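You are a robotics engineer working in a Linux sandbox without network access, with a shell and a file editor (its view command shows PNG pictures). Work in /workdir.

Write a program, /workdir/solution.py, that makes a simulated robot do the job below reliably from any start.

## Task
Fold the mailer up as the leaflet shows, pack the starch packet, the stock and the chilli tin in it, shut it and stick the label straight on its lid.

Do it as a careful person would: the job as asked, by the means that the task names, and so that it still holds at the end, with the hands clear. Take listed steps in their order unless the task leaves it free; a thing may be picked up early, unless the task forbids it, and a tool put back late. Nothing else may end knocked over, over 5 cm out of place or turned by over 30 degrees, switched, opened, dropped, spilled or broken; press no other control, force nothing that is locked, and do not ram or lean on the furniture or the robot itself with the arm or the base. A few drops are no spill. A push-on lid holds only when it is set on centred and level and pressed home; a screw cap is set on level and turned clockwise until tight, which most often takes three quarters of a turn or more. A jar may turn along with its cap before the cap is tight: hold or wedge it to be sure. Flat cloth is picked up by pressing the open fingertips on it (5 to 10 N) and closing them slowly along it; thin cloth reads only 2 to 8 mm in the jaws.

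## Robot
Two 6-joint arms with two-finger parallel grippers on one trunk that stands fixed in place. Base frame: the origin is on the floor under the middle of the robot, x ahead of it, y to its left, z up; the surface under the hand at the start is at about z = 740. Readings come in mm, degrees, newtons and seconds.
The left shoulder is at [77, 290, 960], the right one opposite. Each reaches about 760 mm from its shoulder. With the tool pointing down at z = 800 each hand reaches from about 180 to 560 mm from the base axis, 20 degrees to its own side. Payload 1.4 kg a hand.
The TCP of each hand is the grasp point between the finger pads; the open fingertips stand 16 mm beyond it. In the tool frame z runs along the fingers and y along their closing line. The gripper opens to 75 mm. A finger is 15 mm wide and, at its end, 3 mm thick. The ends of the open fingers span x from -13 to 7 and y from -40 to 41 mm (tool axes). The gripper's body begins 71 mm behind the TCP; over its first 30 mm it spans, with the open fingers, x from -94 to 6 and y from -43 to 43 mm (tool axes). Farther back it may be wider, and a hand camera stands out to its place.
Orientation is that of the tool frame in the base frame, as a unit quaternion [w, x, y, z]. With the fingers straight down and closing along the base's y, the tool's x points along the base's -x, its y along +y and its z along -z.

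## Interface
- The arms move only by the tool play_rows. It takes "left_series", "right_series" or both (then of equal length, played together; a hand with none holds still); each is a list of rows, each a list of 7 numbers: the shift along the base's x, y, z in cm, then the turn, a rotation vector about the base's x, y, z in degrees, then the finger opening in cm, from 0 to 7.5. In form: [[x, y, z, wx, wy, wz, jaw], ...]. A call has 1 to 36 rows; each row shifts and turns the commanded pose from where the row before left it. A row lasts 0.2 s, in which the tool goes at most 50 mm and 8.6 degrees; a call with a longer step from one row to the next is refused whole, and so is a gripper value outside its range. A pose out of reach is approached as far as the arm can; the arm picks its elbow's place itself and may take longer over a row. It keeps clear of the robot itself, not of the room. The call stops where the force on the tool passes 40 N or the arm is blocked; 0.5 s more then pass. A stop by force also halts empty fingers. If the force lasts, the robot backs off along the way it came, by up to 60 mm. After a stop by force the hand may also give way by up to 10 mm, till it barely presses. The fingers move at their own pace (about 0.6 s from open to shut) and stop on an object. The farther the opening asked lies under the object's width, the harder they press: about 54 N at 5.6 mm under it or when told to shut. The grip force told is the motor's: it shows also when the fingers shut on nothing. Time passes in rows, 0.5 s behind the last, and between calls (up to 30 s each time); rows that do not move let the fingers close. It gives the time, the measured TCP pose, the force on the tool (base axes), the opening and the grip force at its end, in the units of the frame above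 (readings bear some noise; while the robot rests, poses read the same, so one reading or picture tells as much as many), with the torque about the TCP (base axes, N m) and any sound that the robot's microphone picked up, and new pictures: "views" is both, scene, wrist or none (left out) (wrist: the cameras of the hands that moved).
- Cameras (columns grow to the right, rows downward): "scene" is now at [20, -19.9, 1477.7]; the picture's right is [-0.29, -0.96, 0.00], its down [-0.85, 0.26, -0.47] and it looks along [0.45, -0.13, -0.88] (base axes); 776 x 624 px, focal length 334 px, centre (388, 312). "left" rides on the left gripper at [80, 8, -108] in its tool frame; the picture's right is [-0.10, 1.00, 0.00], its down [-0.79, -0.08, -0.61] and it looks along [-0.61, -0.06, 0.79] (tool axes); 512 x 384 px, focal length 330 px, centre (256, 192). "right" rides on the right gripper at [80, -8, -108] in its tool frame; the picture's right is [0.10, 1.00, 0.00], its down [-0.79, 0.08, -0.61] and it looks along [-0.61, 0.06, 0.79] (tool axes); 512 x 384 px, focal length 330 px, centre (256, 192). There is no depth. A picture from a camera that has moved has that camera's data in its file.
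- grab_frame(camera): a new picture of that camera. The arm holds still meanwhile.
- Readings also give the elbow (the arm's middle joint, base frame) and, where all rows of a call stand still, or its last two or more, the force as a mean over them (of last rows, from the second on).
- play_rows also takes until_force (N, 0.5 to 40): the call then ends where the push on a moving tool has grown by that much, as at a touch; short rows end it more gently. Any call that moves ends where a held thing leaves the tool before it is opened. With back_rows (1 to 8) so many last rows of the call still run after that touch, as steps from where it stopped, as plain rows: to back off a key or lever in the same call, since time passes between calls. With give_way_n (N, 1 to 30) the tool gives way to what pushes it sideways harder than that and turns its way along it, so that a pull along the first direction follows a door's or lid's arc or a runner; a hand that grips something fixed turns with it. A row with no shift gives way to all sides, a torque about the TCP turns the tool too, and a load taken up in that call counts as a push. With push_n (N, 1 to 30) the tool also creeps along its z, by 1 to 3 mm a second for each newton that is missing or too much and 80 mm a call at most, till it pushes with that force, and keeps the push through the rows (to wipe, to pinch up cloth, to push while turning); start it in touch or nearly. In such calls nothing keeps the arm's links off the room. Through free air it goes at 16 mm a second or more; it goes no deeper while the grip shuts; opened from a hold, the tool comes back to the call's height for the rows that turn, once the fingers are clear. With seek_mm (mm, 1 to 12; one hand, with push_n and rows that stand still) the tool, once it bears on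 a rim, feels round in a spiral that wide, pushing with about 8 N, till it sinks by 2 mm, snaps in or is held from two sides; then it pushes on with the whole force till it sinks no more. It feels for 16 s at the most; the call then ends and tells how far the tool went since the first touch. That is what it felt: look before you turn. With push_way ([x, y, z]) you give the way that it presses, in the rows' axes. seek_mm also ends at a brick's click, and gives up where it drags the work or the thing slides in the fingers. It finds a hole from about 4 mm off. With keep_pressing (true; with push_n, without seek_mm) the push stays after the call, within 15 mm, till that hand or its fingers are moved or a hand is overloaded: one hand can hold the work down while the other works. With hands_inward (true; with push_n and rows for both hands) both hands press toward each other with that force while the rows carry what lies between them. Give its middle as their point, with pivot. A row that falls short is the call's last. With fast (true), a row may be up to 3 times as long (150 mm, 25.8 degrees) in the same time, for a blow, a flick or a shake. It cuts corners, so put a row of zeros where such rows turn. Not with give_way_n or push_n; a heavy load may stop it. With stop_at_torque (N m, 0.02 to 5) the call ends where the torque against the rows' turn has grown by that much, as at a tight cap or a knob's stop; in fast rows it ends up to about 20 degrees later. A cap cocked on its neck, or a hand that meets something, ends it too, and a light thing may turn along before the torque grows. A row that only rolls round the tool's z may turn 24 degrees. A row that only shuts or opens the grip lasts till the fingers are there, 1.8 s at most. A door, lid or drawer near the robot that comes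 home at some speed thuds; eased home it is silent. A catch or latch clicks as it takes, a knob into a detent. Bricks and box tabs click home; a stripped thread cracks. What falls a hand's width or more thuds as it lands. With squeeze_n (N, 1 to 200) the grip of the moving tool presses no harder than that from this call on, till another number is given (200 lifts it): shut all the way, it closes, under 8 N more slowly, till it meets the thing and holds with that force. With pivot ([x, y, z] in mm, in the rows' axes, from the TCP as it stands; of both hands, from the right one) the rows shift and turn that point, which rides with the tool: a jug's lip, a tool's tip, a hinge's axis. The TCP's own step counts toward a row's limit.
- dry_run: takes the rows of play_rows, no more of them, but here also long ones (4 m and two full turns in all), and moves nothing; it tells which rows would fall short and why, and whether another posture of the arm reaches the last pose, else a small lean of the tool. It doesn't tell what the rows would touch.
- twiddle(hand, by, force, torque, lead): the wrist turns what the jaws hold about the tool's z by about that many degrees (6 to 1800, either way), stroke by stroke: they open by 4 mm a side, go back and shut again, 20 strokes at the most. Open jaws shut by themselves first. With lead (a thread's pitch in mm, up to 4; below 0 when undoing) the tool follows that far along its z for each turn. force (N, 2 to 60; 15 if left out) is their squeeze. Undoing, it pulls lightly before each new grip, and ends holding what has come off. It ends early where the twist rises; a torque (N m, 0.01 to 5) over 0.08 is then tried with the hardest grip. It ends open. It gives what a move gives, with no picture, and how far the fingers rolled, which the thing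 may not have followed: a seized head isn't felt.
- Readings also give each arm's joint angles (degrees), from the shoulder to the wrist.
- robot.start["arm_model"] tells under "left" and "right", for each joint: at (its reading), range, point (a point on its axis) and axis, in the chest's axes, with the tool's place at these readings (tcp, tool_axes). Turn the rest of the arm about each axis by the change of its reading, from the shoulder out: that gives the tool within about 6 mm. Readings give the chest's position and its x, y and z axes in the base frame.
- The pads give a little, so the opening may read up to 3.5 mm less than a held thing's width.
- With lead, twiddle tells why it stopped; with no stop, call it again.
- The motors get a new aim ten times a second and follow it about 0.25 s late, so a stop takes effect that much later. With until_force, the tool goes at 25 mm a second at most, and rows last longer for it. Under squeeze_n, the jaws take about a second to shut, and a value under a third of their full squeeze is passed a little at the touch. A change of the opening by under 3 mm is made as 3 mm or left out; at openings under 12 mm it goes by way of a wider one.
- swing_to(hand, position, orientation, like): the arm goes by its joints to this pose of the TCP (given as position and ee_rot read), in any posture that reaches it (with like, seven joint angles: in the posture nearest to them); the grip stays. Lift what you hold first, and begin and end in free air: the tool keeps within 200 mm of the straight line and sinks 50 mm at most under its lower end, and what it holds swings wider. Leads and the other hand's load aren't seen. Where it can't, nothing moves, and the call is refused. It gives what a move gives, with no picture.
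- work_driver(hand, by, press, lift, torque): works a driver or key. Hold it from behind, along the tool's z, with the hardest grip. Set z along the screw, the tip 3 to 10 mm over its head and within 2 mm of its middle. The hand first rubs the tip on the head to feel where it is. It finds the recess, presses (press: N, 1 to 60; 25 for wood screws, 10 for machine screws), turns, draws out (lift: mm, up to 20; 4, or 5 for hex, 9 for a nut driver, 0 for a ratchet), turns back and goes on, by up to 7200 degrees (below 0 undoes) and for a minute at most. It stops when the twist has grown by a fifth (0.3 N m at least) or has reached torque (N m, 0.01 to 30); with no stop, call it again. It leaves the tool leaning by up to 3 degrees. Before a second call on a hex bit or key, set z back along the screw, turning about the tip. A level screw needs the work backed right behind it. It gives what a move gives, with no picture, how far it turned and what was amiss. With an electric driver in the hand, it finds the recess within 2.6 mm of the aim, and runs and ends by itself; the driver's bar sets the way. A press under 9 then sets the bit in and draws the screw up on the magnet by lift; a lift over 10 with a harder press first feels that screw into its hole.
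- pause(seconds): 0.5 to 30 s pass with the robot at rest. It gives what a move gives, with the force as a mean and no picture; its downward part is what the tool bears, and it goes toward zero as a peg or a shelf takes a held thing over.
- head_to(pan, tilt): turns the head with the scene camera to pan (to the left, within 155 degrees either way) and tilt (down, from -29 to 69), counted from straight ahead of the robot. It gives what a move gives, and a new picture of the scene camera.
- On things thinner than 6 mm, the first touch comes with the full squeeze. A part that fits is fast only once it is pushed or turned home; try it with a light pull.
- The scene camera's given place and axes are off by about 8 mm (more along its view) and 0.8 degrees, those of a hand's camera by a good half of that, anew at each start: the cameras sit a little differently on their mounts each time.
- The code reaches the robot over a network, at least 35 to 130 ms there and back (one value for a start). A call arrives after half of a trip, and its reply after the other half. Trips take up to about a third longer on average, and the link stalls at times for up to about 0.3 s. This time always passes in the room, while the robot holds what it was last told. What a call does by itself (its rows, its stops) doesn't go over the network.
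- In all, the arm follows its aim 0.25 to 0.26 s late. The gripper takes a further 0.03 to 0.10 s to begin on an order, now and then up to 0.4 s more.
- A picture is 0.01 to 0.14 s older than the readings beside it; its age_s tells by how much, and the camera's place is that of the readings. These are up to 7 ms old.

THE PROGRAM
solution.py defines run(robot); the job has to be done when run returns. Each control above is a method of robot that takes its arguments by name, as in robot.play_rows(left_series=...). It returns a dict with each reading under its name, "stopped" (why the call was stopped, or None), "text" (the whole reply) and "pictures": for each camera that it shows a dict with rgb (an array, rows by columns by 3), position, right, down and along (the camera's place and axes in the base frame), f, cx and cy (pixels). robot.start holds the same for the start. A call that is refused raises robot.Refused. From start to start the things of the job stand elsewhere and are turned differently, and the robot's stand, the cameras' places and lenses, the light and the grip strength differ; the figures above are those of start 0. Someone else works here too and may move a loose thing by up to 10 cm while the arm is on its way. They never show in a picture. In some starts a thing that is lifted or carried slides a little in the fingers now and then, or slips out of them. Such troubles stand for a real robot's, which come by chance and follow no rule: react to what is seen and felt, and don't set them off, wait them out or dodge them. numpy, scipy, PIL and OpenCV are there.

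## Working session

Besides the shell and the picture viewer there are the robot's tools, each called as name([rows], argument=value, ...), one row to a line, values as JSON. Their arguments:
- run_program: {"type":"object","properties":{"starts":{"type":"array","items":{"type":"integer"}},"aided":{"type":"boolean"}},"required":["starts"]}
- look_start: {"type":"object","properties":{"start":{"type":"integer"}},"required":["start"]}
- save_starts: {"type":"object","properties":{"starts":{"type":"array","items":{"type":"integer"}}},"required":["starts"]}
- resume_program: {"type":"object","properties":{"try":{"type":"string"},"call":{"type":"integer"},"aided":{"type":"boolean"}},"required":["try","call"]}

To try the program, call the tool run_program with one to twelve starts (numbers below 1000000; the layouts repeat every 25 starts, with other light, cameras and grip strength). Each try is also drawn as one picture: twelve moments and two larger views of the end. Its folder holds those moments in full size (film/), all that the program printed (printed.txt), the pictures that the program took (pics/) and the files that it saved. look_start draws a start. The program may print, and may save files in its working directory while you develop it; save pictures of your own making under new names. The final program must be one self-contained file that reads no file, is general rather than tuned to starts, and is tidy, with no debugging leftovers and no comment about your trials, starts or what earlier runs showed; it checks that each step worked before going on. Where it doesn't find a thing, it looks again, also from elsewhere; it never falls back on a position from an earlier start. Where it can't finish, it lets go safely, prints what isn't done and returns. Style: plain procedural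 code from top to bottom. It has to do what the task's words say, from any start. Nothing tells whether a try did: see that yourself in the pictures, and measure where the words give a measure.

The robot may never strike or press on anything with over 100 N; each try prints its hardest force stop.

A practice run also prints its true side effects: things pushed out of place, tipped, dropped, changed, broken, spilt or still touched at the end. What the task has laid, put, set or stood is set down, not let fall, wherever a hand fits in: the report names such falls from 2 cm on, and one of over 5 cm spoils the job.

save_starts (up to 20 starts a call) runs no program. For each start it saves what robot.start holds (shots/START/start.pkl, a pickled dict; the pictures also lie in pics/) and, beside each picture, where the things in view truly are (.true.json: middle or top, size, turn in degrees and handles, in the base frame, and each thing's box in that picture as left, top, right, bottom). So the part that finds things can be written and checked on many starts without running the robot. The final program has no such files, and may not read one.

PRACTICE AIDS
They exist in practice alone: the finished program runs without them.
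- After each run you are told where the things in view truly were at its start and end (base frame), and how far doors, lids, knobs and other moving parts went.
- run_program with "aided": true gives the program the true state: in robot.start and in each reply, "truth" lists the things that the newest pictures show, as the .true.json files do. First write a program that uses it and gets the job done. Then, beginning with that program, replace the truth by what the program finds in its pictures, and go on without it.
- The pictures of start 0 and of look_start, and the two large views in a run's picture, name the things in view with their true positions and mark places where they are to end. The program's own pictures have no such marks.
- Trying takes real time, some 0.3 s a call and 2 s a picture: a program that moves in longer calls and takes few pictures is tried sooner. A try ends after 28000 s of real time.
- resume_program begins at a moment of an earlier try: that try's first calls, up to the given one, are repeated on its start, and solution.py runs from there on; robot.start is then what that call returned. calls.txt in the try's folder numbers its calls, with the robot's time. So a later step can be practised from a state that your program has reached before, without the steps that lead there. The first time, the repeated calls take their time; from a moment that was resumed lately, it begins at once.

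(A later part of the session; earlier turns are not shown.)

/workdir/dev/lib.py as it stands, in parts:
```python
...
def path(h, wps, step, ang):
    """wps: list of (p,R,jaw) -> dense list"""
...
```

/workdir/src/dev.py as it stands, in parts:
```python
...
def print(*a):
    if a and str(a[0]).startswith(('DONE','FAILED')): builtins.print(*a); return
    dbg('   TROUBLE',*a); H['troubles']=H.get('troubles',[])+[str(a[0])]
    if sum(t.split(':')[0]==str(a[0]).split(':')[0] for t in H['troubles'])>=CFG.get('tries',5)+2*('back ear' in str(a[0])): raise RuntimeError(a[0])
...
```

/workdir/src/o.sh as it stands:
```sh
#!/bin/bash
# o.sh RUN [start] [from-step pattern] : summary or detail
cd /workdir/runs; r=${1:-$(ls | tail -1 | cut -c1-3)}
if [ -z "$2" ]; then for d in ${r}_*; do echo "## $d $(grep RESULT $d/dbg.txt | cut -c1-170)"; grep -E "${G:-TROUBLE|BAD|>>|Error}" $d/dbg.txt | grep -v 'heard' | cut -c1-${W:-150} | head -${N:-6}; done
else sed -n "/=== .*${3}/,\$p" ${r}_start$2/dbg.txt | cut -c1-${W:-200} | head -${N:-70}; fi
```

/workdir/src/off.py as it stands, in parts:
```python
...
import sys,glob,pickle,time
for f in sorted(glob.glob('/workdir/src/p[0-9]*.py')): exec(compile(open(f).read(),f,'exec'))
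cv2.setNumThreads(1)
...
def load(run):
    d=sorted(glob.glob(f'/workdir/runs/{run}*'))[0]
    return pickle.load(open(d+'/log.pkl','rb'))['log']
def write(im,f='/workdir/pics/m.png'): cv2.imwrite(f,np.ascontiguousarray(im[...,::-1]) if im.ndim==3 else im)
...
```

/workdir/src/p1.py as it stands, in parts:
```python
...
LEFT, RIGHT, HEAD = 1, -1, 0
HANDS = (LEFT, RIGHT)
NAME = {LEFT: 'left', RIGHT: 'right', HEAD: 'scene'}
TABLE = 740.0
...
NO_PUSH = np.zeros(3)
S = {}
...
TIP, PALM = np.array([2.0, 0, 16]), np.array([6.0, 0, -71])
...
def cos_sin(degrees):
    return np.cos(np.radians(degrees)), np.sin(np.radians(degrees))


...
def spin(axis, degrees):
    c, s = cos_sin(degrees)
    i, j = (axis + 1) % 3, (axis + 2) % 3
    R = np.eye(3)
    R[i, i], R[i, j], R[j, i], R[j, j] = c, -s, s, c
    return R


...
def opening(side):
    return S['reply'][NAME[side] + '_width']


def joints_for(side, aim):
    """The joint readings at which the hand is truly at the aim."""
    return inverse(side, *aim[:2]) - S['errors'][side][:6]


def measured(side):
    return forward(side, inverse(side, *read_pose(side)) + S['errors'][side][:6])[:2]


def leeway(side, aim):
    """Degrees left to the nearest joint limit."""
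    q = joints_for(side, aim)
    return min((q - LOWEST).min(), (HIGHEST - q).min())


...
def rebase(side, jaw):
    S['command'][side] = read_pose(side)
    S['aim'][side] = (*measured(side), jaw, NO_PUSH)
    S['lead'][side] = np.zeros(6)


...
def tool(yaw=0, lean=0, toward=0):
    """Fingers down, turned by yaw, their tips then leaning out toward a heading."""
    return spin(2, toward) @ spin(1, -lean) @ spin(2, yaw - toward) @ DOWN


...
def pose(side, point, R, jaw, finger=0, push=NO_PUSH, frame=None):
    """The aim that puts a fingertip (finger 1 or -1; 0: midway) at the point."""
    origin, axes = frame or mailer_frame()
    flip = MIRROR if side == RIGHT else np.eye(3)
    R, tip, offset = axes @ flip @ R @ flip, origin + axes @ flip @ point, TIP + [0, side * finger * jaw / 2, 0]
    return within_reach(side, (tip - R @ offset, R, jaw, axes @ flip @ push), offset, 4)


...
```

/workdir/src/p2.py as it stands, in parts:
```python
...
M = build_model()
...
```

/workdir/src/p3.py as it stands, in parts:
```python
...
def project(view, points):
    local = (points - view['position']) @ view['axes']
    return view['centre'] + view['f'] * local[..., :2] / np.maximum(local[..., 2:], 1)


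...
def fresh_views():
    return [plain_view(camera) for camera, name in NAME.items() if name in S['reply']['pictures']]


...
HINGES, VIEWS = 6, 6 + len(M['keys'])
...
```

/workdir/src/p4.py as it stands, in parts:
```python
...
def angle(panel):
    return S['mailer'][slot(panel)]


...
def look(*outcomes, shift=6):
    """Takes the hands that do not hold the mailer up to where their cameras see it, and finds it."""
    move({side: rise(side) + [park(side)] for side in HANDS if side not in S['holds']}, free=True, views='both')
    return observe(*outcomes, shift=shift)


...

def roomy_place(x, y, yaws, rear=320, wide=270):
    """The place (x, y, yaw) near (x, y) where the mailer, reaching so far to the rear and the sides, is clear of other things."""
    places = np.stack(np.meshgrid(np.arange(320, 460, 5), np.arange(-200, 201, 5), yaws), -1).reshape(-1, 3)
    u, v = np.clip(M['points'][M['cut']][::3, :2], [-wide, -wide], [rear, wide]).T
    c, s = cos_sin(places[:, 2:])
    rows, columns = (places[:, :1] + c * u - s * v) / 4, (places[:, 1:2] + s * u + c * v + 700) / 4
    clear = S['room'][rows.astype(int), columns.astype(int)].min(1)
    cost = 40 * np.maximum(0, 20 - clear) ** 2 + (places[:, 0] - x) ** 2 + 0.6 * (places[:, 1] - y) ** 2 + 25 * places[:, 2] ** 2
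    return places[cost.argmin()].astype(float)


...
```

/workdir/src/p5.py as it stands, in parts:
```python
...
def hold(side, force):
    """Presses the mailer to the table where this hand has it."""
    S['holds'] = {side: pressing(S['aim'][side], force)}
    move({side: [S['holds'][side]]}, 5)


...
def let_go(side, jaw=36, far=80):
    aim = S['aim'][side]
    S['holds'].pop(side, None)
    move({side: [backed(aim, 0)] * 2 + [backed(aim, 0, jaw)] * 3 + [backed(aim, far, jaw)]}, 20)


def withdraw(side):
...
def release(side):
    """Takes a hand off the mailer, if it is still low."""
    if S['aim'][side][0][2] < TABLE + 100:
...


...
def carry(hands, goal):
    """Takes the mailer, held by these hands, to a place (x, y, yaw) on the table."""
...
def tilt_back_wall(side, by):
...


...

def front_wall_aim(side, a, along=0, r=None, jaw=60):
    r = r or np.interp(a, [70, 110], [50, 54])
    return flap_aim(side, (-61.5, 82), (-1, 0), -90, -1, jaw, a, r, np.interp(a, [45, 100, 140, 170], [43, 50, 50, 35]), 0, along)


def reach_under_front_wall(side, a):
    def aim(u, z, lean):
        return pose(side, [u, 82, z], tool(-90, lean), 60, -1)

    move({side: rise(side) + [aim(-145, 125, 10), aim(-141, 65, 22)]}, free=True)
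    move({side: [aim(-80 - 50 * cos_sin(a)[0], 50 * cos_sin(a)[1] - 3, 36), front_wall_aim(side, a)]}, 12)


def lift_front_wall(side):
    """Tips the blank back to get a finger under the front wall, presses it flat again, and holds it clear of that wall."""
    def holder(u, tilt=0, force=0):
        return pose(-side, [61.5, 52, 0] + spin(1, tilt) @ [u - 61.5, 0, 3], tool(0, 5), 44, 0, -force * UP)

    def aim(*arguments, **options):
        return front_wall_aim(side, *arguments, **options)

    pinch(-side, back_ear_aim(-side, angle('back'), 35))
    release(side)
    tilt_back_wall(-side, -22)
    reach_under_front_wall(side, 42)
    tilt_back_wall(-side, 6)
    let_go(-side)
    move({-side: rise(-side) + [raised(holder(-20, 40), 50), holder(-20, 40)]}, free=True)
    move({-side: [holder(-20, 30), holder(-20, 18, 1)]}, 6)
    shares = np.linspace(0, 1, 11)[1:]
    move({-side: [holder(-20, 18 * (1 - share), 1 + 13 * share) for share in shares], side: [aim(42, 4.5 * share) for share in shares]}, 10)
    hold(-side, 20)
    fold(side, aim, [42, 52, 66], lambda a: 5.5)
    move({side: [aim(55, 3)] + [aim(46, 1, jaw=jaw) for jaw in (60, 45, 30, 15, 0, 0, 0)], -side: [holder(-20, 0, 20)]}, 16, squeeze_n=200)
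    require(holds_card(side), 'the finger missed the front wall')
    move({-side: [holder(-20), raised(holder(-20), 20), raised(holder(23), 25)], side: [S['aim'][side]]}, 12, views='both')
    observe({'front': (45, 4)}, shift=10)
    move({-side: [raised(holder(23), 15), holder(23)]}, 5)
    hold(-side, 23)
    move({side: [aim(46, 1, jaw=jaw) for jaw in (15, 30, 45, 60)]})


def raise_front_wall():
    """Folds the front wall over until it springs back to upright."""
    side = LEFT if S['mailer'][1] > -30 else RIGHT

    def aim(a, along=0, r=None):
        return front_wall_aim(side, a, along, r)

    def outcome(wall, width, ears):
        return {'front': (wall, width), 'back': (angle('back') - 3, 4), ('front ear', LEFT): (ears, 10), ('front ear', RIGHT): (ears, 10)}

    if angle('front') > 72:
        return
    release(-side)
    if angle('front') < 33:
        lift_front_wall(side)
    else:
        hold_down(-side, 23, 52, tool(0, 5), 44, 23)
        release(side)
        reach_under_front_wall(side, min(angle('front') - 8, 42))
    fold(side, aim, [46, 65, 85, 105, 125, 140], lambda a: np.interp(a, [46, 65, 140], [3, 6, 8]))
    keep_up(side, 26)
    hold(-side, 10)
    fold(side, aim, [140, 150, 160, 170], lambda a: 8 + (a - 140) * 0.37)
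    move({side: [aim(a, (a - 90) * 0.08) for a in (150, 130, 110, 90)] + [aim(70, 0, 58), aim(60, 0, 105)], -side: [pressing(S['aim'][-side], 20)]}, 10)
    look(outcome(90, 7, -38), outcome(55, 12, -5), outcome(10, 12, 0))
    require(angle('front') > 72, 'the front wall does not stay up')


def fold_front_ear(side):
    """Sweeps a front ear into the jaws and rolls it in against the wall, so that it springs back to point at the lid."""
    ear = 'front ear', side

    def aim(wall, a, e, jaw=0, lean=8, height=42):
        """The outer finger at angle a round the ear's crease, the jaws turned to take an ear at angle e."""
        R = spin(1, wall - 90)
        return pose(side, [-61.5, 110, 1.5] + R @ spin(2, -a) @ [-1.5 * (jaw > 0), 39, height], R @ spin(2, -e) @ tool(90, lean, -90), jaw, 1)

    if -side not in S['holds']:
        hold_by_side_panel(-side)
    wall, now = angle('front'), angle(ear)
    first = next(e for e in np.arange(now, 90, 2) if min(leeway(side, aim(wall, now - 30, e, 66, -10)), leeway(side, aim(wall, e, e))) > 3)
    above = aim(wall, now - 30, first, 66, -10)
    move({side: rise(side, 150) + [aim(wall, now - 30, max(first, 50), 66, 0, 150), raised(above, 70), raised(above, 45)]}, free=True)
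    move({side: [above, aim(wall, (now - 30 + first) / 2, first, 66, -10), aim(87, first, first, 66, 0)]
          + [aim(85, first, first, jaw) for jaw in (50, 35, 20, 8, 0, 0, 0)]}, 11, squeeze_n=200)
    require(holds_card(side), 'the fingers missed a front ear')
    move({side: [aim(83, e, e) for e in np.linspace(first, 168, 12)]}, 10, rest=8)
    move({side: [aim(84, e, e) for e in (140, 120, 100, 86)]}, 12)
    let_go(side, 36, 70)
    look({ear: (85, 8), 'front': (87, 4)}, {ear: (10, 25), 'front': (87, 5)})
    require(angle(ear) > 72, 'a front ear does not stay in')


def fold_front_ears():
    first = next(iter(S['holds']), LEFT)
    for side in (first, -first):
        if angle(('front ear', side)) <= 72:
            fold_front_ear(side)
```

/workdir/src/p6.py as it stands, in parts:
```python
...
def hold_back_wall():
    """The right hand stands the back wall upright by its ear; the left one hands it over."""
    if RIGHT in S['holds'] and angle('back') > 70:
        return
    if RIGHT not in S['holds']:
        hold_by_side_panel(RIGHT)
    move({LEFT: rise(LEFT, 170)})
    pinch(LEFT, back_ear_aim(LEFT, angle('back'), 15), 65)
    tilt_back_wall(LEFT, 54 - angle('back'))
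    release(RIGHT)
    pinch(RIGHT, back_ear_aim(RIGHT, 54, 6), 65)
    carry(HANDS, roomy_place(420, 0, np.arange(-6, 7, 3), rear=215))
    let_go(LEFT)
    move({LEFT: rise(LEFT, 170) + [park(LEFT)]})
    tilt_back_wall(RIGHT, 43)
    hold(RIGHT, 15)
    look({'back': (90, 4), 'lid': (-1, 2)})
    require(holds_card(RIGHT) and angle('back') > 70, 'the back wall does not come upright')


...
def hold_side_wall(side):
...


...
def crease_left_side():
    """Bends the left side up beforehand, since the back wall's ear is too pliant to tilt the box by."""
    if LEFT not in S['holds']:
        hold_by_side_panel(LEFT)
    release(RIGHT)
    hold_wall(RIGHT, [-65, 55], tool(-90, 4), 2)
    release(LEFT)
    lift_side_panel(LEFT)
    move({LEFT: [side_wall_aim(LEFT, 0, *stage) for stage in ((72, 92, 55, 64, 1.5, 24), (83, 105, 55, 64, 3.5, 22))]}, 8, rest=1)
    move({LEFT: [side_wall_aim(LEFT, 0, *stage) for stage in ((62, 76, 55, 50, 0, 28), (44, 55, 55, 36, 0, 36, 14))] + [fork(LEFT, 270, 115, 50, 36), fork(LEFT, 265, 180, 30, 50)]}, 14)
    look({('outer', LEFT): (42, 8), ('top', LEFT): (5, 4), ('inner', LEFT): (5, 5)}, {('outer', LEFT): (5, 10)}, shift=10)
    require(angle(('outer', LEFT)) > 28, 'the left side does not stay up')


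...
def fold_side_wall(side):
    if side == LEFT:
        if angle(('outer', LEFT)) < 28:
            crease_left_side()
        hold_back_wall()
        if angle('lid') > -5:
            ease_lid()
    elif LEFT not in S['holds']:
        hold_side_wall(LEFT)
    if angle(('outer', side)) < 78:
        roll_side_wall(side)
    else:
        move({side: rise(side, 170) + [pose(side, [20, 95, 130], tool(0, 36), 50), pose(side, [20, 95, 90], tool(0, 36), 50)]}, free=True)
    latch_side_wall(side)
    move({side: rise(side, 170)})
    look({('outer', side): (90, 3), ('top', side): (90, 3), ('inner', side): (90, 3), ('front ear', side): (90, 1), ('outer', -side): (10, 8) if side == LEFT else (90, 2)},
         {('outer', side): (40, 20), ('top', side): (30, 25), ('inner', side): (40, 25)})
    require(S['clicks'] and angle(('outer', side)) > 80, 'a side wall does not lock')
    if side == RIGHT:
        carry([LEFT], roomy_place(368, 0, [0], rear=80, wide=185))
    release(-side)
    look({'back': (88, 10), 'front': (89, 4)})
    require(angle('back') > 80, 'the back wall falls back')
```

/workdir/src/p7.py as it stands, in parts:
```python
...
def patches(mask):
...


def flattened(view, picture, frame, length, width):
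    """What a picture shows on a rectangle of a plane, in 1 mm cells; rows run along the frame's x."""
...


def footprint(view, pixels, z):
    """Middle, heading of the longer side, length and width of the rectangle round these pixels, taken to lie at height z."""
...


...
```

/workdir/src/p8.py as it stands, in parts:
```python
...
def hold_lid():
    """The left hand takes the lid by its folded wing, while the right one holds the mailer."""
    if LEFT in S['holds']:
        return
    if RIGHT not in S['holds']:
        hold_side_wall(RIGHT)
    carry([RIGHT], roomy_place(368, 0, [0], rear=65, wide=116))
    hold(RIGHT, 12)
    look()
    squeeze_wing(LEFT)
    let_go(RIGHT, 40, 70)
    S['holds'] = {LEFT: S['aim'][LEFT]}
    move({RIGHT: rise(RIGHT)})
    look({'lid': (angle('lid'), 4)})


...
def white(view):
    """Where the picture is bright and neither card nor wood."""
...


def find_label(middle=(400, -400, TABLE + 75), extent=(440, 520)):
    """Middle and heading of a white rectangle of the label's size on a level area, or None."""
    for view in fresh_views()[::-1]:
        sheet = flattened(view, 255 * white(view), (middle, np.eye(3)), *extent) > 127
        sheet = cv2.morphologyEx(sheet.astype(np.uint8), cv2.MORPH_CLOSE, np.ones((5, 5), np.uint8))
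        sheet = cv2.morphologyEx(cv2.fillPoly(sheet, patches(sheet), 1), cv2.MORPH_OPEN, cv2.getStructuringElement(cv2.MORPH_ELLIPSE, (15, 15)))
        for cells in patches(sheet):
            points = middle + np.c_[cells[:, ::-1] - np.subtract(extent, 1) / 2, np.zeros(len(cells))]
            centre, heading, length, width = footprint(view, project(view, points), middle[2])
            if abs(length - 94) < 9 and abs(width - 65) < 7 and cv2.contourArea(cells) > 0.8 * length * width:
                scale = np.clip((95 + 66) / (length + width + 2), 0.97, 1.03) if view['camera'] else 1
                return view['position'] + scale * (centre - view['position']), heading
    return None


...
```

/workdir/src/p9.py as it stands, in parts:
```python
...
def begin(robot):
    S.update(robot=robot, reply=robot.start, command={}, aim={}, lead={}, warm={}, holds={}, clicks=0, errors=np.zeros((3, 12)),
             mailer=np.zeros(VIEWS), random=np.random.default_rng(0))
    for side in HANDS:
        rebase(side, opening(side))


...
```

View /workdir/pics/m.png

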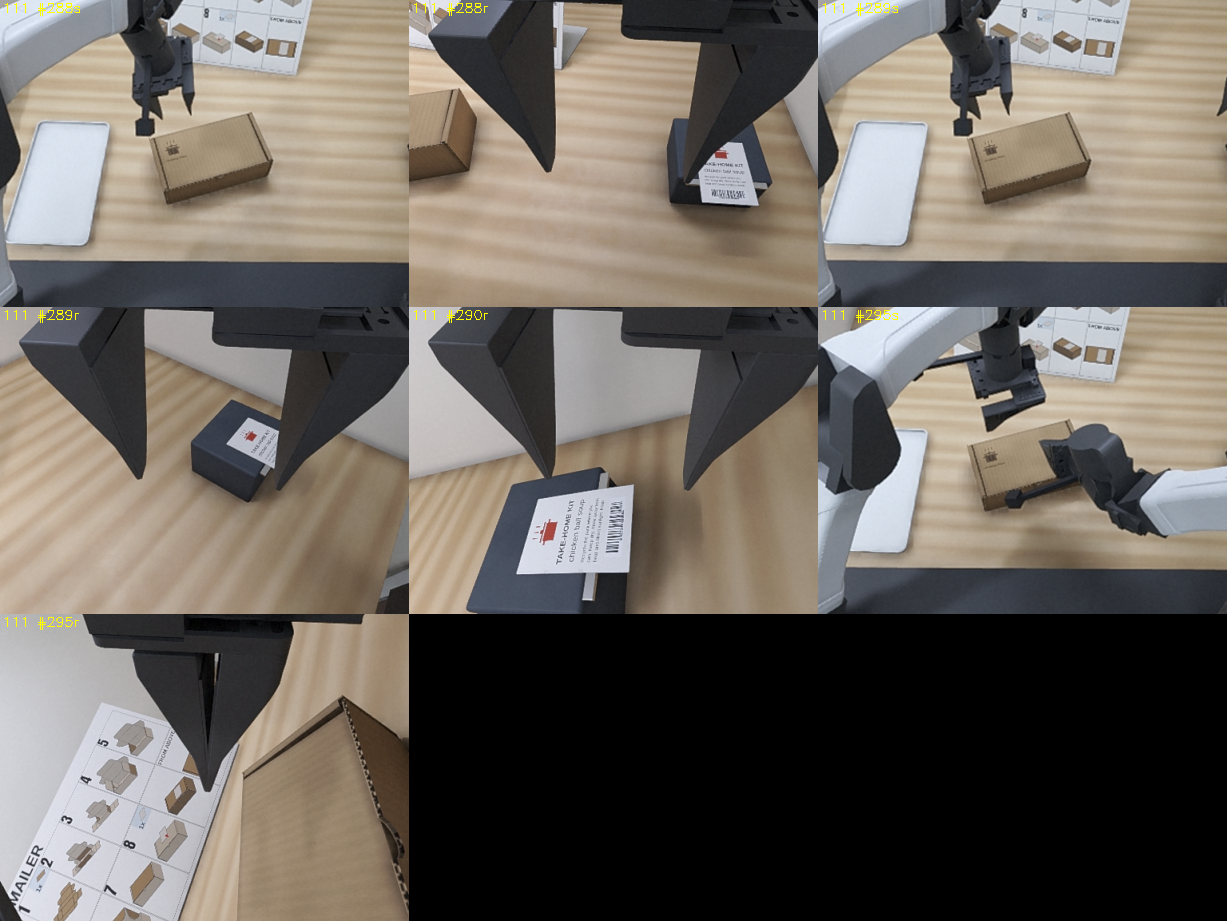

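```bash
cd /workdir && cat > /tmp/lab.py <<'E'
import sys; sys.path.insert(0,'/workdir/src')
from off import *
import off
for run in sys.argv[1:]:
    d=sorted(glob.glob(f'/workdir/runs/{run}*'))[0]; P=pickle.load(open(d+'/log.pkl','rb')); L=P['log']; S.update(P['S']); g=P['gauge']
    def to_gauge(p):
        t,e=g; d=spin(2,e[2]-t[2])@[p[0]-t[0],p[1]-t[1],0]; return np.array([e[0]+d[0],e[1]+d[1],p[2]])
    for e in L:
        if 'label' in e['where'] or 'seek' in e['where']:
            tr=[t for t in e['r'].get('truth',[]) if t['name']=='label']
            if not tr or e['n']<L[-1]['n']-45: continue
            S['reply']=e['r']; p,R=measured(RIGHT); c=to_gauge(tr[0]['centre'])
            s=f"{e['n']} {e['where']} tip-true {p+R@TIP-c} "
            for v in fresh_views():
                if v['camera']!=RIGHT: continue
                middle,extent=(400,-400,TABLE+75),(440,520)
                sheet = flattened(v, 255 * white(v), (middle, np.eye(3)), *extent) > 127
                sheet = cv2.morphologyEx(sheet.astype(np.uint8), cv2.MORPH_CLOSE, np.ones((5, 5), np.uint8))
                sheet = cv2.morphologyEx(cv2.fillPoly(sheet, patches(sheet), 1), cv2.MORPH_OPEN, cv2.getStructuringElement(cv2.MORPH_ELLIPSE, (15, 15)))
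                for cells in patches(sheet):
                    points = middle + np.c_[cells[:, ::-1] - np.subtract(extent, 1) / 2, np.zeros(len(cells))]
                    centre, heading, length, width = footprint(v, project(v, points), middle[2])
                    if length<130: s+=f" [{centre-c} {heading:.1f} {length:.1f}x{width:.1f}] cam {v['position']-c}"
                f=find_label()
                if f: s+=f" found {f[0]-c}"
                write(np.hstack([v['rgb'],np.dstack([white(v)*255]*3)]),f"/tmp/lab_{run}_{e['n']}.png")
            print(s)
E
python3 /tmp/lab.py 082_start111 079_start7 081_start101; cp /tmp/lab_082_start111_290.png pics/m.png
```

```text
288 close_in/seek:1253 tip-true [-124.5  125.3  165.4]  [[253.5 277.    0. ] -90.0 15.0x14.0] cam [-204.8  118.2  286.8] [[-0.3 -2.1  0. ] 0.8 96.9x67.9] cam [-204.8  118.2  286.8]
289 close_in/seek:1253 tip-true [-26.3 189.6 165.1]  [[12.1  0.5  0. ] 1.4 72.1x67.6] cam [-71.8 257.4 286.3] [[-127.1 -113.     0. ] 0.0 89.0x55.0] cam [-71.8 257.4 286.3] found [ 0.5 -1.9  0. ]
290 take_label/close_in:1265 tip-true [-60.7  -3.7  55.6]  [[33.5  6.6  0. ] -89.1 105.6x89.0] cam [-120.8   76.4  162.4] [[ 0.4 -1.   0. ] 1.4 97.1x68.2] cam [-120.8   76.4  162.4] found [-3.2  1.3  4.9]
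291 take_label:1542 tip-true [-73.5   1.5  31. ] 
292 take_label:1543 tip-true [-40.1   1.   10.1] 
293 take_label:1545 tip-true [-69.3   4.8   7.2] 
294 take_label:1546 tip-true [-75.2   1.  115.9] 
295 stick_label:1572 tip-true [ -6.4 493.9  83.1] 
300 stick_label:1572 tip-true [ -7.3 497.6  80.3] 
281 close_in/seek:1140 tip-true [-171.2 -114.5  166.7]  [[ -0.6 -21.3   0. ] 13.7 94.8x34.1] cam [-250.4 -126.8  289.9] found [ 3.5 -0.9  0. ]
282 take_label/close_in:1152 tip-true [-55.6 -16.6  54.5]  [[60.7 20.2  0. ] -75.1 98.9x38.6] cam [-132.8   45.7  162.4] [[-1.4  1.4  0. ] 14.0 94.6x68.1] cam [-132.8   45.7  162.4] [[-154.6 -149.9    0. ] 90.0 21.0x17.0] cam [-132.8   45.7  162.4] [[-160.5 -228.5    0. ] -77.5 42.4x20.6] cam [-132.8   45.7  162.4] found [-4.3  2.4  3.7]
283 take_label:1423 tip-true [-76.1 -12.8  30.1]  [[ 205.8 -127.9    0. ] -0.0 26.0x25.0] cam [-198.    38.8   92. ] [[ 9.3 54.5  0. ] 10.4 67.5x18.0] cam [-198.    38.8   92. ] [[-4.6  1.1  0. ] 13.7 96.1x67.8] cam [-198.    38.8   92. ] found [-10.3   2.2   2.7]
284 take_label:1424 tip-true [-38.9  -7.2   8.1]  [[ 200.6 -109.5    0. ] -0.0 37.0x30.0] cam [-161.6   43.8   70. ] [[10.9 56.   0. ] 10.3 72.1x19.9] cam [-161.6   43.8   70. ] [[-1.7  2.6  0. ] 14.5 97.1x69.3] cam [-161.6   43.8   70. ] found [-6.5  3.8  2.1]
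285 take_label:1426 tip-true [-38.4  -8.    2.9]  [[ 168.6 -131.9   -9. ] -1.9 97.2x72.1] cam [-162.7   41.7   61.6] [[12.9  5.5 -9. ] -73.7 69.6x58.7] cam [-162.7   41.7   61.6] [[ 8.6 54.6 -9. ] 10.7 72.0x19.0] cam [-162.7   41.7   61.6]
286 take_label:1427 tip-true [-29.   -6.5  22.4]  [[ 50.7  10.2 -94. ] 10.6 90.9x85.5] cam [-152.2   45.3   82.1]
287 stick_label:1453 tip-true [-29.6 -11.3  26.4] 
288 stick_label:1461 tip-true [-28.6 -13.2  26.8] 
289 stick_label:1462 tip-true [-38.2 -15.3   7.5]  [[ 207.9 -376.7   -6. ] 90.0 15.0x8.0] cam [-172.    15.3   57.2] [[ 198.5 -283.3   -6. ] 90.0 36.0x27.0] cam [-172.    15.3   57.2] [[  25.  -140.8   -6. ] -36.3 97.2x40.4] cam [-172.    15.3   57.2]
290 stick_label:1464 tip-true [-38.3 -15.2   7.6] 
291 stick_label:1465 tip-true [-37.4 -15.4   7.2] 
292 stick_label:1467 tip-true [-71.7 -28.3  15.6] 
293 stick_label:1469 tip-true [  21.2 -205.9  107.9] 
294 stick_label:1470 tip-true [  21.3 -206.   107.9] 
295 stick_label:1472 tip-true [  21.4 -206.   107.9] 
296 stick_label:1472 tip-true [  21.5 -206.1  107.9] 
297 stick_label:1472 tip-true [  21.5 -206.1  107.9] 
298 stick_label:1472 tip-true [  21.6 -206.1  107.9] 
299 stick_label/look:630 tip-true [  21.6 -205.9  107.8] Traceback (most recent call last):
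  File "/tmp/lab.py", line 5, in <module>
    d=sorted(glob.glob(f'/workdir/runs/{run}*'))[0]; P=pickle.load(open(d+'/log.pkl','rb')); L=P['log']; S.update(P['S']); g=P['gauge']
      ~~~~~~~~~~~~~~~~~~~~~~~~~~~~~~~~~~~~~~~~~~^^^
IndexError: list index out of range
```

View /workdir/pics/m.png

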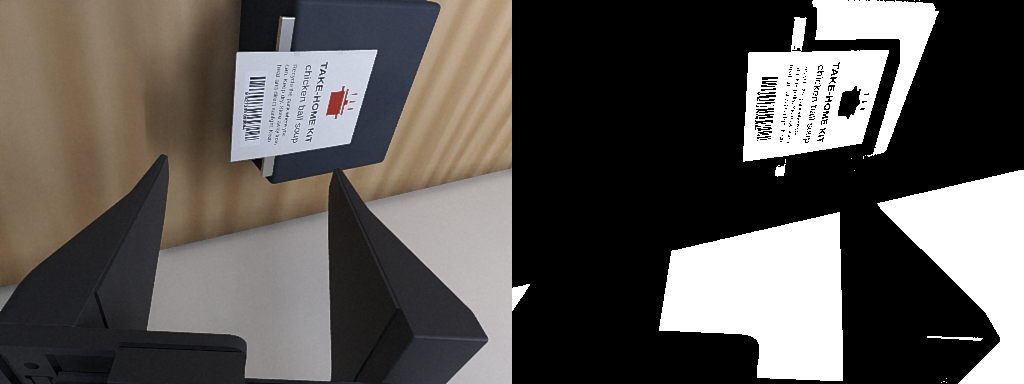

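```bash
cd /workdir && N=34 W=190 src/o.sh 082 111 "pack the starch"; python3 - <<'E'
import json
for t in json.load(open('/workdir/shots/11/pics/000_scene.true.json')) if 0 else []: print(t)
import pickle
L=pickle.load(open('/workdir/runs/082_start111/log.pkl','rb'))['log']
print([t for t in L[289]['r']['truth'] if t['name'].startswith('label')])
E
```

```text
=== pack the starch packet: call 173 t=490.3
#174 pack:1307 L[-28 292 151]e[4 1 1]F[4 0 0]w72 M[-1 -1 0]
#175 close_in/seek:1253 L[-126 402 240]e[1 3 0]F[-2 -1 -2]w72 M[-1 -1 0]
#176 pack/close_in:1265 L[-21 354 84]e[0 -2 0]F[0 1 1]w72 M[-1 -1 0]
#177 pack:1310 L[-10 331 26]e[-1 -1 0]F[0 0 1]w72 M[-1 -1 0] sta[-37 314 14 0 0]
#178 pack:1311 L[-10 330 22]e[-1 7 14]F[-2 2 14]w72 M[-1 -1 0]
   TROUBLE pack the starch packet: a hand is held back
#179 recover/withdraw:761 L[-15 348 62]e[-3 -8 -15]F[0 -1 -2]w72 M[-1 -1 0]
#180 recover/withdraw:763 L[-14 348 138]e[-2 -7 -17]F[0 0 0]w72 M[-1 -1 0]
#181 recover/withdraw:763 R[-48 -210 181]e[0 0 0]F[3 0 0]w50 M[-1 -1 0]
#182 recover/look:642 L[-50 207 161]e[-2 -9 -19]F[-1 1 -1]w52 R[-51 -214 180]e[-1 0 0]F[3 1 1]w50 M[-1 -1 0]
   see q=0.65 at [370.  -4.  -0.] err[ 1.4 -0.2 -0.2]  1.3s
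#183 pack:1307 L[-32 291 151]e[0 1 1]F[4 0 2]w72 M[-1 0 0]
#184 close_in/seek:1253 L[-130 398 239]e[-2 -1 -1]F[-2 -2 -2]w72 M[-1 0 0]
#185 pack/close_in:1265 L[-36 277 85]e[1 0 1]F[-1 1 2]w72 M[-1 0 0]
#186 pack:1310 L[-38 305 26]e[1 0 0]F[0 -2 2]w72 M[-1 0 0]
#187 pack:1311 L[-37 313 9]e[1 -1 1]F[0 -1 2]w72 M[-1 0 0]
#188 pack:1313 L[-38 313 8]e[0 -1 0]F[-1 0 2]w52 M[-1 0 0]
#189 pack:1316 L[-39 316 40]e[-1 2 2]F[0 -1 -3]w52 M[-1 0 0] sta[-36 316 46 0 0]
#190 pack:1318 L[-30 -45 101]e[-1 1 -2]F[-3 5 0]w52 M[-1 0 0] sta[-24 -45 104 -89 1]
   see q=0.60 at [370.  -2.  -0.] err[ 2.   2.5 -0.3] TK+5 0.6s
#191 pack:1322 L[-7 -42 36]e[-1 2 2]F[0 -1 1]w52 M[-2 -2 0] sta[-3 -42 39 -89 1]
#192 pack:1323 L[-6 -41 11]e[0 3 1]F[0 0 2]w52 M[-2 -2 0] sta[-1 -41 13 -89 1]
#193 pack:1330 L[5 -43 14]e[5 0 3]F[-3 3 1]w52 R[-53 -213 180]e[-2 0 0]F[2 1 1]w50 M[0 -3 0] sta[10 -43 16 -89 1]
#194 pack:1331 L[0 -41 54]e[3 0 1]F[1 1 -1]w59 M[0 -3 0] sta[8 -41 13 -89 0]
#195 pack:1332 L[-44 219 168]e[3 0 6]F[2 -2 0]w59 M[0 -3 0]
#196 pack/look:642 L[-47 219 183]e[2 0 3]F[-4 0 -1]w51 R[-53 -212 180]e[-2 -1 0]F[0 0 0]w50 M[0 -3 0]
   see q=0.64 at [371.  -4.   0.] err[0.8 1.4 0.3]  0.5s
=== pack the stock: call 196 t=548.3
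#197 pack:1307 L[-35 290 153]e[0 -1 3]F[4 -1 0]w72 M[-1 -1 0]
#198 close_in/seek:1253 L[-130 400 237]e[-1 0 -3]F[-2 -2 -3]w72 M[-1 -1 0]
#199 pack/close_in:1265 L[73 360 90]e[1 2 6]F[0 -2 4]w72 M[-1 -1 0]
#200 pack:1310 L[63 342 16]e[-14 4 -10]F[-1 0 1]w72 M[-1 -1 0] sto[70 316 14 8 0]
#201 pack:1311 L[75 327 6]e[-2 -2 -2]F[0 1 2]w72 M[-1 -1 0]
[{'name': 'label', 'centre': [364.0, -520.0, 815.0], 'size': [66.0, 95.0, 0.0], 'yaw': -89.0, 'tilt': 0, 'foot_top_z': [814.0, 816.0]}, {'name': 'label feeder', 'centre': [400.0, -520.0, 777.0], 'size': [120.0, 118.0, 75.0], 'yaw': -89.0, 'tilt': 0, 'foot_top_z': [740.0, 815.0]}]
```

```bash
cd /workdir && cat > /tmp/t1.py <<'E'
import sys; sys.path.insert(0,'/workdir/src')
from off import *
S.update(errors=np.zeros((3,12)),mailer=np.zeros(VIEWS))
for cx,cy,yaw in ((388,-135,3),(400,-115,-5),(388,0,0),(388,60,-3)):
    S['mailer'][[0,1,5]]=cx,cy,yaw
    print(cx,cy,yaw)
    for side in HANDS:
        print('  pusher',NAME[side],[(a,round(leeway(side,front_wall_aim(side,a)))) for a in (42,66,100,140,170)],joints_for(side,front_wall_aim(side,140)),
          'holder',joints_for(-side,pose(-side,[23,52,3],tool(0,5),44)))
for run in ('082_start100','082_start105','082_start111','082_start113','082_start121','082_start112'):
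    S.update(pickle.load(open(f'/workdir/runs/{run}/log.pkl','rb'))['S'])
    def clear(place,rear,wide=270):
        u, v = np.clip(M['points'][M['cut']][::3, :2], [-wide, -wide], [rear, wide]).T
        c, s = cos_sin(place[2]); return S['room'][((place[0]+c*u-s*v)/4).astype(int),((place[1]+s*u+c*v+700)/4).astype(int)].min()
    for a,k in (((400,0,np.arange(-12,13,3)),{}),((388,0,np.arange(-6,7,3)),dict(rear=268)),((420,0,np.arange(-6,7,3)),dict(rear=215))):
        p=roomy_place(*a,**k); print(run,p,clear(p,k.get('rear',320)))
    if run[-3:] in('100','105'):
        for yaw in (-6,0,6): print(yaw,[[(int(clear((x,y,yaw),268))) for y in range(-150,-89,10)] for x in (370,390,410)])
E
python3 /tmp/t1.py
```

```text
388 -135 3
  pusher left [(42, 45), (66, 42), (100, 39), (140, 41), (170, 55)] [ 65.4  48.   92.9  15.4 135.4 -31.6] holder [ 16.8  41.6 100.   33.5  91.2  13.8]
  pusher right [(42, 5), (66, 6), (100, 8), (140, 13), (170, 28)] [ 32.7  18.4 159.6 -43.9 112.3 -69.9] holder [45.5 76.3 31.9 67.6 94.8 48.4]
400 -115 -5
  pusher left [(42, 48), (66, 47), (100, 45), (140, 47), (170, 60)] [ 61.   42.5 105.7  -1.9 129.4 -46.4] holder [18.3 43.1 97.2 35.1 92.  23.3]
  pusher right [(42, 16), (66, 17), (100, 18), (140, 22), (170, 34)] [ 39.3  20.6 151.4 -32.5 122.4 -57.9] holder [43.2 77.2 30.  67.3 94.3 38. ]
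388 0 0
  pusher left [(42, 37), (66, 37), (100, 37), (140, 40), (170, 52)] [ 54.6  28.9 132.7 -16.3 128.6 -47.9] holder [33.1 51.9 80.5 43.5 92.7 33. ]
  pusher right [(42, 37), (66, 37), (100, 37), (140, 40), (170, 52)] [ 54.6  28.9 132.7 -16.3 128.6 -47.9] holder [33.1 51.9 80.5 43.5 92.7 33. ]
388 60 -3
  pusher left [(42, 20), (66, 21), (100, 22), (140, 26), (170, 39)] [ 46.   22.9 147.1 -31.  121.5 -59. ] holder [38.9 59.2 66.2 50.9 93.3 41.8]
  pusher right [(42, 45), (66, 43), (100, 41), (140, 43), (170, 57)] [ 60.7  36.9 115.4  -0.2 133.4 -37.5] holder [26.5 46.6 90.5 38.2 92.  23.4]
082_start100 [ 340. -130.    3.] 16.0
082_start100 [ 390. -125.    0.] 16.0
082_start100 [ 420. -120.    0.] 16.0
-6 [[24, 28, 20, 8, -4, -16, -23], [12, 12, 12, 12, 4, -12, -20], [-12, -12, -12, -12, -8, -11, -17]]
0 [[24, 28, 16, 8, -5, -12, -24], [20, 20, 20, 12, -4, -12, -24], [-4, -4, -4, -4, -4, -8, -20]]
6 [[20, 28, 20, 8, -4, -12, -24], [12, 12, 12, 12, 4, -12, -20], [-12, -12, -12, -12, -12, -12, -19]]
082_start105 [ 405. -115.   -6.] 11.2
082_start105 [ 430. -110.   -6.] 16.7876
082_start105 [ 455. -105.   -3.] 16.7876
-6 [[-12, -8, -4, 4, -8, -17, -25], [-17, -11, -4, 5, 4, -12, -19], [-23, -16, -4, 8, 8, -4, -12]]
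0 [[-17, -12, -5, -4, -12, -19, -30], [-20, -8, -4, 4, -5, -16, -24], [-23, -12, -4, 11, 4, -11, -17]]
6 [[-16, -12, -4, -5, -8, -19, -26], [-16, -8, -4, 4, -8, -17, -25], [-23, -12, -4, 8, -4, -12, -23]]
082_start111 [345. -40.  -3.] 16.0
082_start111 [380. -45.   0.] 20.0
082_start111 [420. -45.   0.] 20.0
082_start113 [400.   0.   0.] 30.362799
082_start113 [390.   0.   0.] 37.562798
082_start113 [410.   0.   0.] 19.987598
082_start121 [345.  55.   0.] 19.987598
082_start121 [385.  50.   0.] 20.0
082_start121 [420.  50.   0.] 20.7876
082_start112 [350.  40.   0.] 16.0
082_start112 [390.  45.   0.] 20.0
082_start112 [420.  45.   0.] 20.0
```

```bash
cd /workdir && python3 - <<'E'
import re
def sub(f,a,b,n=1):
    s=open(f).read(); assert s.count(a)>=1,(f,a); 
    if n==1: assert s.count(a)==1,(f,a,s.count(a))
    open(f,'w').write(s.replace(a,b))
sub('src/p4.py','''def roomy_place(x, y, yaws, rear=320, wide=270):
    """The place (x, y, yaw) near (x, y) where the mailer, reaching so far to the rear and the sides, is clear of other things."""
    places = np.stack(np.meshgrid(np.arange(320, 460, 5), np.arange(-200, 201, 5), yaws), -1).reshape(-1, 3)
    u, v = np.clip(M['points'][M['cut']][::3, :2], [-wide, -wide], [rear, wide]).T
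    c, s = cos_sin(places[:, 2:])
    rows, columns = (places[:, :1] + c * u - s * v) / 4, (places[:, 1:2] + s * u + c * v + 700) / 4
    clear = S['room'][rows.astype(int), columns.astype(int)].min(1)
    cost = 40 * np.maximum(0, 20 - clear) ** 2 + (places[:, 0] - x) ** 2 + 0.6 * (places[:, 1] - y) ** 2 + 25 * places[:, 2] ** 2
    return places[cost.argmin()].astype(float)
''','''def roomy_place(x, y, yaws, rear=320, left=270, right=270):
    """The place (x, y, yaw) near (x, y) where the mailer, reaching so far to the rear and the sides, is in reach and clear of other things."""
    def spots(u, v):
        return places[:, :1] + c * u - s * v, places[:, 1:2] + s * u + c * v

    places = np.stack(np.meshgrid(np.arange(320, 460, 5), np.arange(-200, 201, 5), yaws), -1).reshape(-1, 3)
    c, s = cos_sin(places[:, 2:])
    xs, ys = spots(*np.clip(M['points'][M['cut']][::3, :2], [-270, -right], [rear, left]).T)
    clear = S['room'][(xs / 4).astype(int), ((ys + 700) / 4).astype(int)].min(1)
    xs, ys = spots(92, np.array([140, -140]))
    reach = np.hypot(xs - 60, ys - [300, -300]).max(1)
    cost = 10 * np.maximum(0, 20 - clear) ** 2 + 100 * np.maximum(0, 8 - clear) ** 2 + 3 * np.maximum(0, reach - 500) ** 2
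    return places[(cost + (places[:, 0] - x) ** 2 + 0.6 * (places[:, 1] - y) ** 2 + 25 * places[:, 2] ** 2).argmin()].astype(float)
''')
sub('src/p6.py',"rear=80, wide=185","rear=80, left=185, right=185")
sub('src/p8.py',"rear=65, wide=116","rear=65, left=116, right=116",2)
# front wall: always the left hand pushes
s=open('src/p5.py').read()
i,j=s.index('def front_wall_aim'),s.index('def fold_front_ear(')
b=s[i:j]
b=b.replace("    side = LEFT if S['mailer'][1] > -30 else RIGHT\n\n","")
b=b.replace("""    def aim(a, along=0, r=None):
        return front_wall_aim(side, a, along, r)

""","").replace("""    def aim(*arguments, **options):
        return front_wall_aim(side, *arguments, **options)

""","")
b=b.replace("def front_wall_aim(side, a,","def front_wall_aim(a,").replace("def reach_under_front_wall(side, a)","def reach_under_front_wall(a)").replace("def lift_front_wall(side)","def lift_front_wall()")
b=b.replace("front_wall_aim(side, a)","front_wall_aim(a)").replace("reach_under_front_wall(side, ","reach_under_front_wall(").replace("lift_front_wall(side)","lift_front_wall()")
b=b.replace("-side","RIGHT"); b=re.sub(r'\bside\b','LEFT',b)
k=b.index('def lift_front_wall'); b=b[:k]+re.sub(r"(?<![_\w'])aim\b(?!')","front_wall_aim",b[k:])
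open('src/p5.py','w').write(s[:i]+b+s[j:]); print(b)
sub('src/p5.py','''    first = next(iter(S['holds']), LEFT)
    for side in (first, -first):
''','''    for side in (RIGHT, LEFT):
''')
sub('src/p5.py','''    S['holds'].pop(side, None)
    rebase(side, opening(side))
    aim, jaw = S['aim'][side], max(36, opening(side))
''','''    S['holds'].pop(side, None)
    aim = S['aim'][side] = *measured(side), opening(side), NO_PUSH
    jaw = 0 if S['carrying'] == side else max(36, opening(side))
''')
sub('src/p9.py',"holds={}, clicks=0,","holds={}, carrying=None, clicks=0,")
sub('src/p6.py','''    tilt_back_wall(LEFT, 54 - angle('back'))
    release(RIGHT)
''','''    release(RIGHT)
    tilt_back_wall(LEFT, 54 - angle('back'))
''')
sub('src/p6.py',"[-65, 55]","[-65, 70]")
sub('src/p6.py','''    elif LEFT not in S['holds']:
        hold_side_wall(LEFT)
''','''    elif LEFT not in S['holds']:
        hold_side_wall(LEFT)
        carry([LEFT], roomy_place(410, 65, [0], rear=90, left=125))  # leaves the right forearm room beside the table
        hold(LEFT, 12)
        look()
''')
sub('src/p8.py','''                scale = np.clip((95 + 66) / (length + width + 2), 0.97, 1.03) if view['camera'] else 1
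                return view['position'] + scale * (centre - view['position']), heading
''','''                return centre, heading
''')
E
sed -n '/^def take_label/,/^def held_label/p' src/p8.py
```

```text
def front_wall_aim(a, along=0, r=None, jaw=60):
    r = r or np.interp(a, [70, 110], [50, 54])
    return flap_aim(LEFT, (-61.5, 82), (-1, 0), -90, -1, jaw, a, r, np.interp(a, [45, 100, 140, 170], [43, 50, 50, 35]), 0, along)


def reach_under_front_wall(a):
    def aim(u, z, lean):
        return pose(LEFT, [u, 82, z], tool(-90, lean), 60, -1)

    move({LEFT: rise(LEFT) + [aim(-145, 125, 10), aim(-141, 65, 22)]}, free=True)
    move({LEFT: [aim(-80 - 50 * cos_sin(a)[0], 50 * cos_sin(a)[1] - 3, 36), front_wall_aim(a)]}, 12)


def lift_front_wall():
    """Tips the blank back to get a finger under the front wall, presses it flat again, and holds it clear of that wall."""
    def holder(u, tilt=0, force=0):
        return pose(RIGHT, [61.5, 52, 0] + spin(1, tilt) @ [u - 61.5, 0, 3], tool(0, 5), 44, 0, -force * UP)

    pinch(RIGHT, back_ear_aim(RIGHT, angle('back'), 35))
    release(LEFT)
    tilt_back_wall(RIGHT, -22)
    reach_under_front_wall(42)
    tilt_back_wall(RIGHT, 6)
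    let_go(RIGHT)
    move({RIGHT: rise(RIGHT) + [raised(holder(-20, 40), 50), holder(-20, 40)]}, free=True)
    move({RIGHT: [holder(-20, 30), holder(-20, 18, 1)]}, 6)
    shares = np.linspace(0, 1, 11)[1:]
    move({RIGHT: [holder(-20, 18 * (1 - share), 1 + 13 * share) for share in shares], LEFT: [front_wall_aim(42, 4.5 * share) for share in shares]}, 10)
    hold(RIGHT, 20)
    fold(LEFT, front_wall_aim, [42, 52, 66], lambda a: 5.5)
    move({LEFT: [front_wall_aim(55, 3)] + [front_wall_aim(46, 1, jaw=jaw) for jaw in (60, 45, 30, 15, 0, 0, 0)], RIGHT: [holder(-20, 0, 20)]}, 16, squeeze_n=200)
    require(holds_card(LEFT), 'the finger missed the front wall')
    move({RIGHT: [holder(-20), raised(holder(-20), 20), raised(holder(23), 25)], LEFT: [S['aim'][LEFT]]}, 12, views='both')
    observe({'front': (45, 4)}, shift=10)
    move({RIGHT: [raised(holder(23), 15), holder(23)]}, 5)
    hold(RIGHT, 23)
    move({LEFT: [front_wall_aim(46, 1, jaw=jaw) for jaw in (15, 30, 45, 60)]})


def raise_front_wall():
    """Folds the front wall over until it springs back to upright."""
    def outcome(wall, width, ears):
        return {'front': (wall, width), 'back': (angle('back') - 3, 4), ('front ear', LEFT): (ears, 10), ('front ear', RIGHT): (ears, 10)}

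    if angle('front') > 72:
        return
    release(RIGHT)
    if angle('front') < 33:
        lift_front_wall()
    else:
        hold_down(RIGHT, 23, 52, tool(0, 5), 44, 23)
        release(LEFT)
        reach_under_front_wall(min(angle('front') - 8, 42))
    fold(LEFT, front_wall_aim, [46, 65, 85, 105, 125, 140], lambda a: np.interp(a, [46, 65, 140], [3, 6, 8]))
    keep_up(LEFT, 26)
    hold(RIGHT, 10)
    fold(LEFT, front_wall_aim, [140, 150, 160, 170], lambda a: 8 + (a - 140) * 0.37)
    move({LEFT: [front_wall_aim(a, (a - 90) * 0.08) for a in (150, 130, 110, 90)] + [front_wall_aim(70, 0, 58), front_wall_aim(60, 0, 105)], RIGHT: [pressing(S['aim'][RIGHT], 20)]}, 10)
    look(outcome(90, 7, -38), outcome(55, 12, -5), outcome(10, 12, 0))
    require(angle('front') > 72, 'the front wall does not stay up')



def take_label():
    """Pinches the end that stands out of the feeder, and peels the label off."""
    def aim(label, along, up, lean, jaw):
        R = spin(2, label[1]) @ tool(-90, lean)
        return label[0] + spin(2, label[1]) @ [along, 0, up] - R @ TIP, R, jaw, NO_PUSH

    label = close_in(RIGHT, find_label, lambda label: aim(label, -60, 55, 25, 72))
    lean = next((lean for lean in range(55, 25, -5) if leeway(RIGHT, aim(label, -55, 10, lean, 0)) > 4), 25)
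    move({RIGHT: [aim(label, -72, 28, lean, 34)]}, 15, free=True)
    move({RIGHT: [aim(label, -37, 3, lean, 34)]}, 8, rest=1)
    keep_up(RIGHT, 9)
    move({RIGHT: [aim(label, -37, 3, lean, jaw) for jaw in (24, 14, 0, 0, 0, 0)]}, squeeze_n=200)
    move({RIGHT: [aim(label, -41, 20, lean, 0), aim(label, -45, 50, lean, 0), aim(label, -45, 110, lean, 0)]}, 7)


def held_label():
```

```bash
cd /workdir && cat > /tmp/t2.py <<'E'
import sys,json; sys.path.insert(0,'/workdir/src')
from off import *
S.update(errors=np.zeros((3,12)),mailer=np.zeros(VIEWS))
for k in range(25):
    T={}
    for f in glob.glob(f'/workdir/shots/{k}/pics/*.true.json'):
        j=json.load(open(f)); j=j if isinstance(j,list) else j.get('things',j)
        for t in j: T[t['name']]=t
    if 'label' not in T: print(k,'none'); continue
    c=np.array(T['label']['centre']); h=T['label']['yaw']+90
    def aim(along,up,lean,dy=0):
        R=spin(2,h+dy)@tool(-90,lean); return c+spin(2,h)@[along,0,up]-R@TIP,R
    print(k,c,h,[(lean,round(min(leeway(RIGHT,aim(a,u,lean)) for a,u in((-50,0),(-35,0))))) for lean in (65,55,45,35)],joints_for(RIGHT,aim(-45,0,55)))
E
python3 /tmp/t2.py
```

```text
0 [ 290. -497.  815.] 2.0 [(65, 21), (55, 30), (45, 32), (35, 34)] [-81.5  19.9 142.7   8.3  35.5  11.3]
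1 [ 372. -374.  815.] 15.0 [(65, 12), (55, 15), (45, 20), (35, 26)] [-51.1  13.7 157.4 -21.2  41.5  37.7]
2 [ 483. -454.  815.] 15.0 [(65, 32), (55, 40), (45, 49), (35, 58)] [-45.2  31.9 125.9 -13.2  44.7  45. ]
3 [ 405. -308.  815.] 4.0 [(65, -15), (55, -2), (45, 6), (35, 15)] [-23.6  13.8 173.7 -59.2  67.7  73.3]
4 [ 427. -525.  815.] 16.0 [(65, 23), (55, 33), (45, 43), (35, 54)] [-59.1  36.5 113.8   9.6  37.7  24.8]
5 [ 375. -459.  815.] -18.0 [(65, -4), (55, 2), (45, 9), (35, 18)] [-50.9  14.3 169.9 -54.4  63.6  69.7]
6 [ 415. -334.  815.] 7.0 [(65, 2), (55, 6), (45, 13), (35, 21)] [-31.6  14.7 166.5 -49.4  59.3  65.4]
7 [ 415. -372.  815.] 14.0 [(65, 15), (55, 19), (45, 24), (35, 31)] [-42.7  17.7 153.8 -29.7  46.8  48.9]
8 [ 303. -432.  815.] 24.0 [(65, 22), (55, 31), (45, 37), (35, 38)] [-71.6  25.  133.6  29.3  35.4  -9.7]
9 [ 417. -340.  815.] 12.0 [(65, 7), (55, 11), (45, 18), (35, 25)] [-35.4  15.7 161.1 -40.8  52.9  58.1]
10 [ 410. -459.  815.] 18.0 [(65, 24), (55, 34), (45, 44), (35, 51)] [-55.7  27.9 130.2   0.   38.2  27. ]
11 [ 364. -520.  815.] 1.0 [(65, 26), (55, 34), (45, 38), (35, 44)] [-67.7  23.9 138.8 -10.1  40.3  34.2]
12 [ 334. -302.  815.] 3.0 [(65, -86), (55, -16), (45, -7), (35, 2)] [-35.2   9.1 188.4 -65.8  59.6  65.7]
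13 [ 488. -295.  815.] -13.0 [(65, 3), (55, 11), (45, 19), (35, 18)] [  1.   19.8 160.4 -54.5 101.4  98.1]
14 [ 460. -298.  815.] 36.0 [(65, 28), (55, 37), (45, 42), (35, 48)] [-29.   26.2 135.6 -12.9  42.1  39.1]
15 [ 435. -371.  815.] -5.0 [(65, -1), (55, 6), (45, 13), (35, 23)] [-29.4  17.  165.9 -55.3  70.3  75.4]
16 [ 351. -449.  815.] -26.0 [(65, -38), (55, -8), (45, 0), (35, 10)] [-47.5  13.7 179.9 -66.6  72.5  77.3]
17 [ 376. -357.  815.] 17.0 [(65, 11), (55, 14), (45, 19), (35, 25)] [-47.7  13.3 158.6 -23.3  42.2  39.5]
18 [ 349. -400.  815.] 2.0 [(65, 2), (55, 5), (45, 11), (35, 17)] [-57.7   9.2 167.3 -32.2  45.   45.5]
19 [ 409. -362.  815.] -11.0 [(65, -23), (55, -3), (45, 5), (35, 14)] [-25.1  15.2 175.  -64.3  78.5  81.8]
20 [ 332. -421.  815.] 14.0 [(65, 21), (55, 24), (45, 26), (35, 30)] [-66.   16.4 148.9   0.8  36.2  17.1]
21 [ 344. -311.  815.] 17.0 [(65, -2), (55, 1), (45, 6), (35, 13)] [-45.    5.3 171.8 -30.9  43.7  42.8]
22 [ 342. -419.  815.] 4.0 [(65, 9), (55, 12), (45, 16), (35, 22)] [-62.9  11.3 161.  -21.5  41.1  36.7]
23 [ 359. -351.  815.] 13.0 [(65, 4), (55, 7), (45, 12), (35, 18)] [-49.3   9.3 165.9 -28.8  43.5  42.5]
24 [ 352. -352.  815.] 30.0 [(65, 21), (55, 26), (45, 28), (35, 31)] [-52.2  17.7 146.4   4.9  35.8  13.5]
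```

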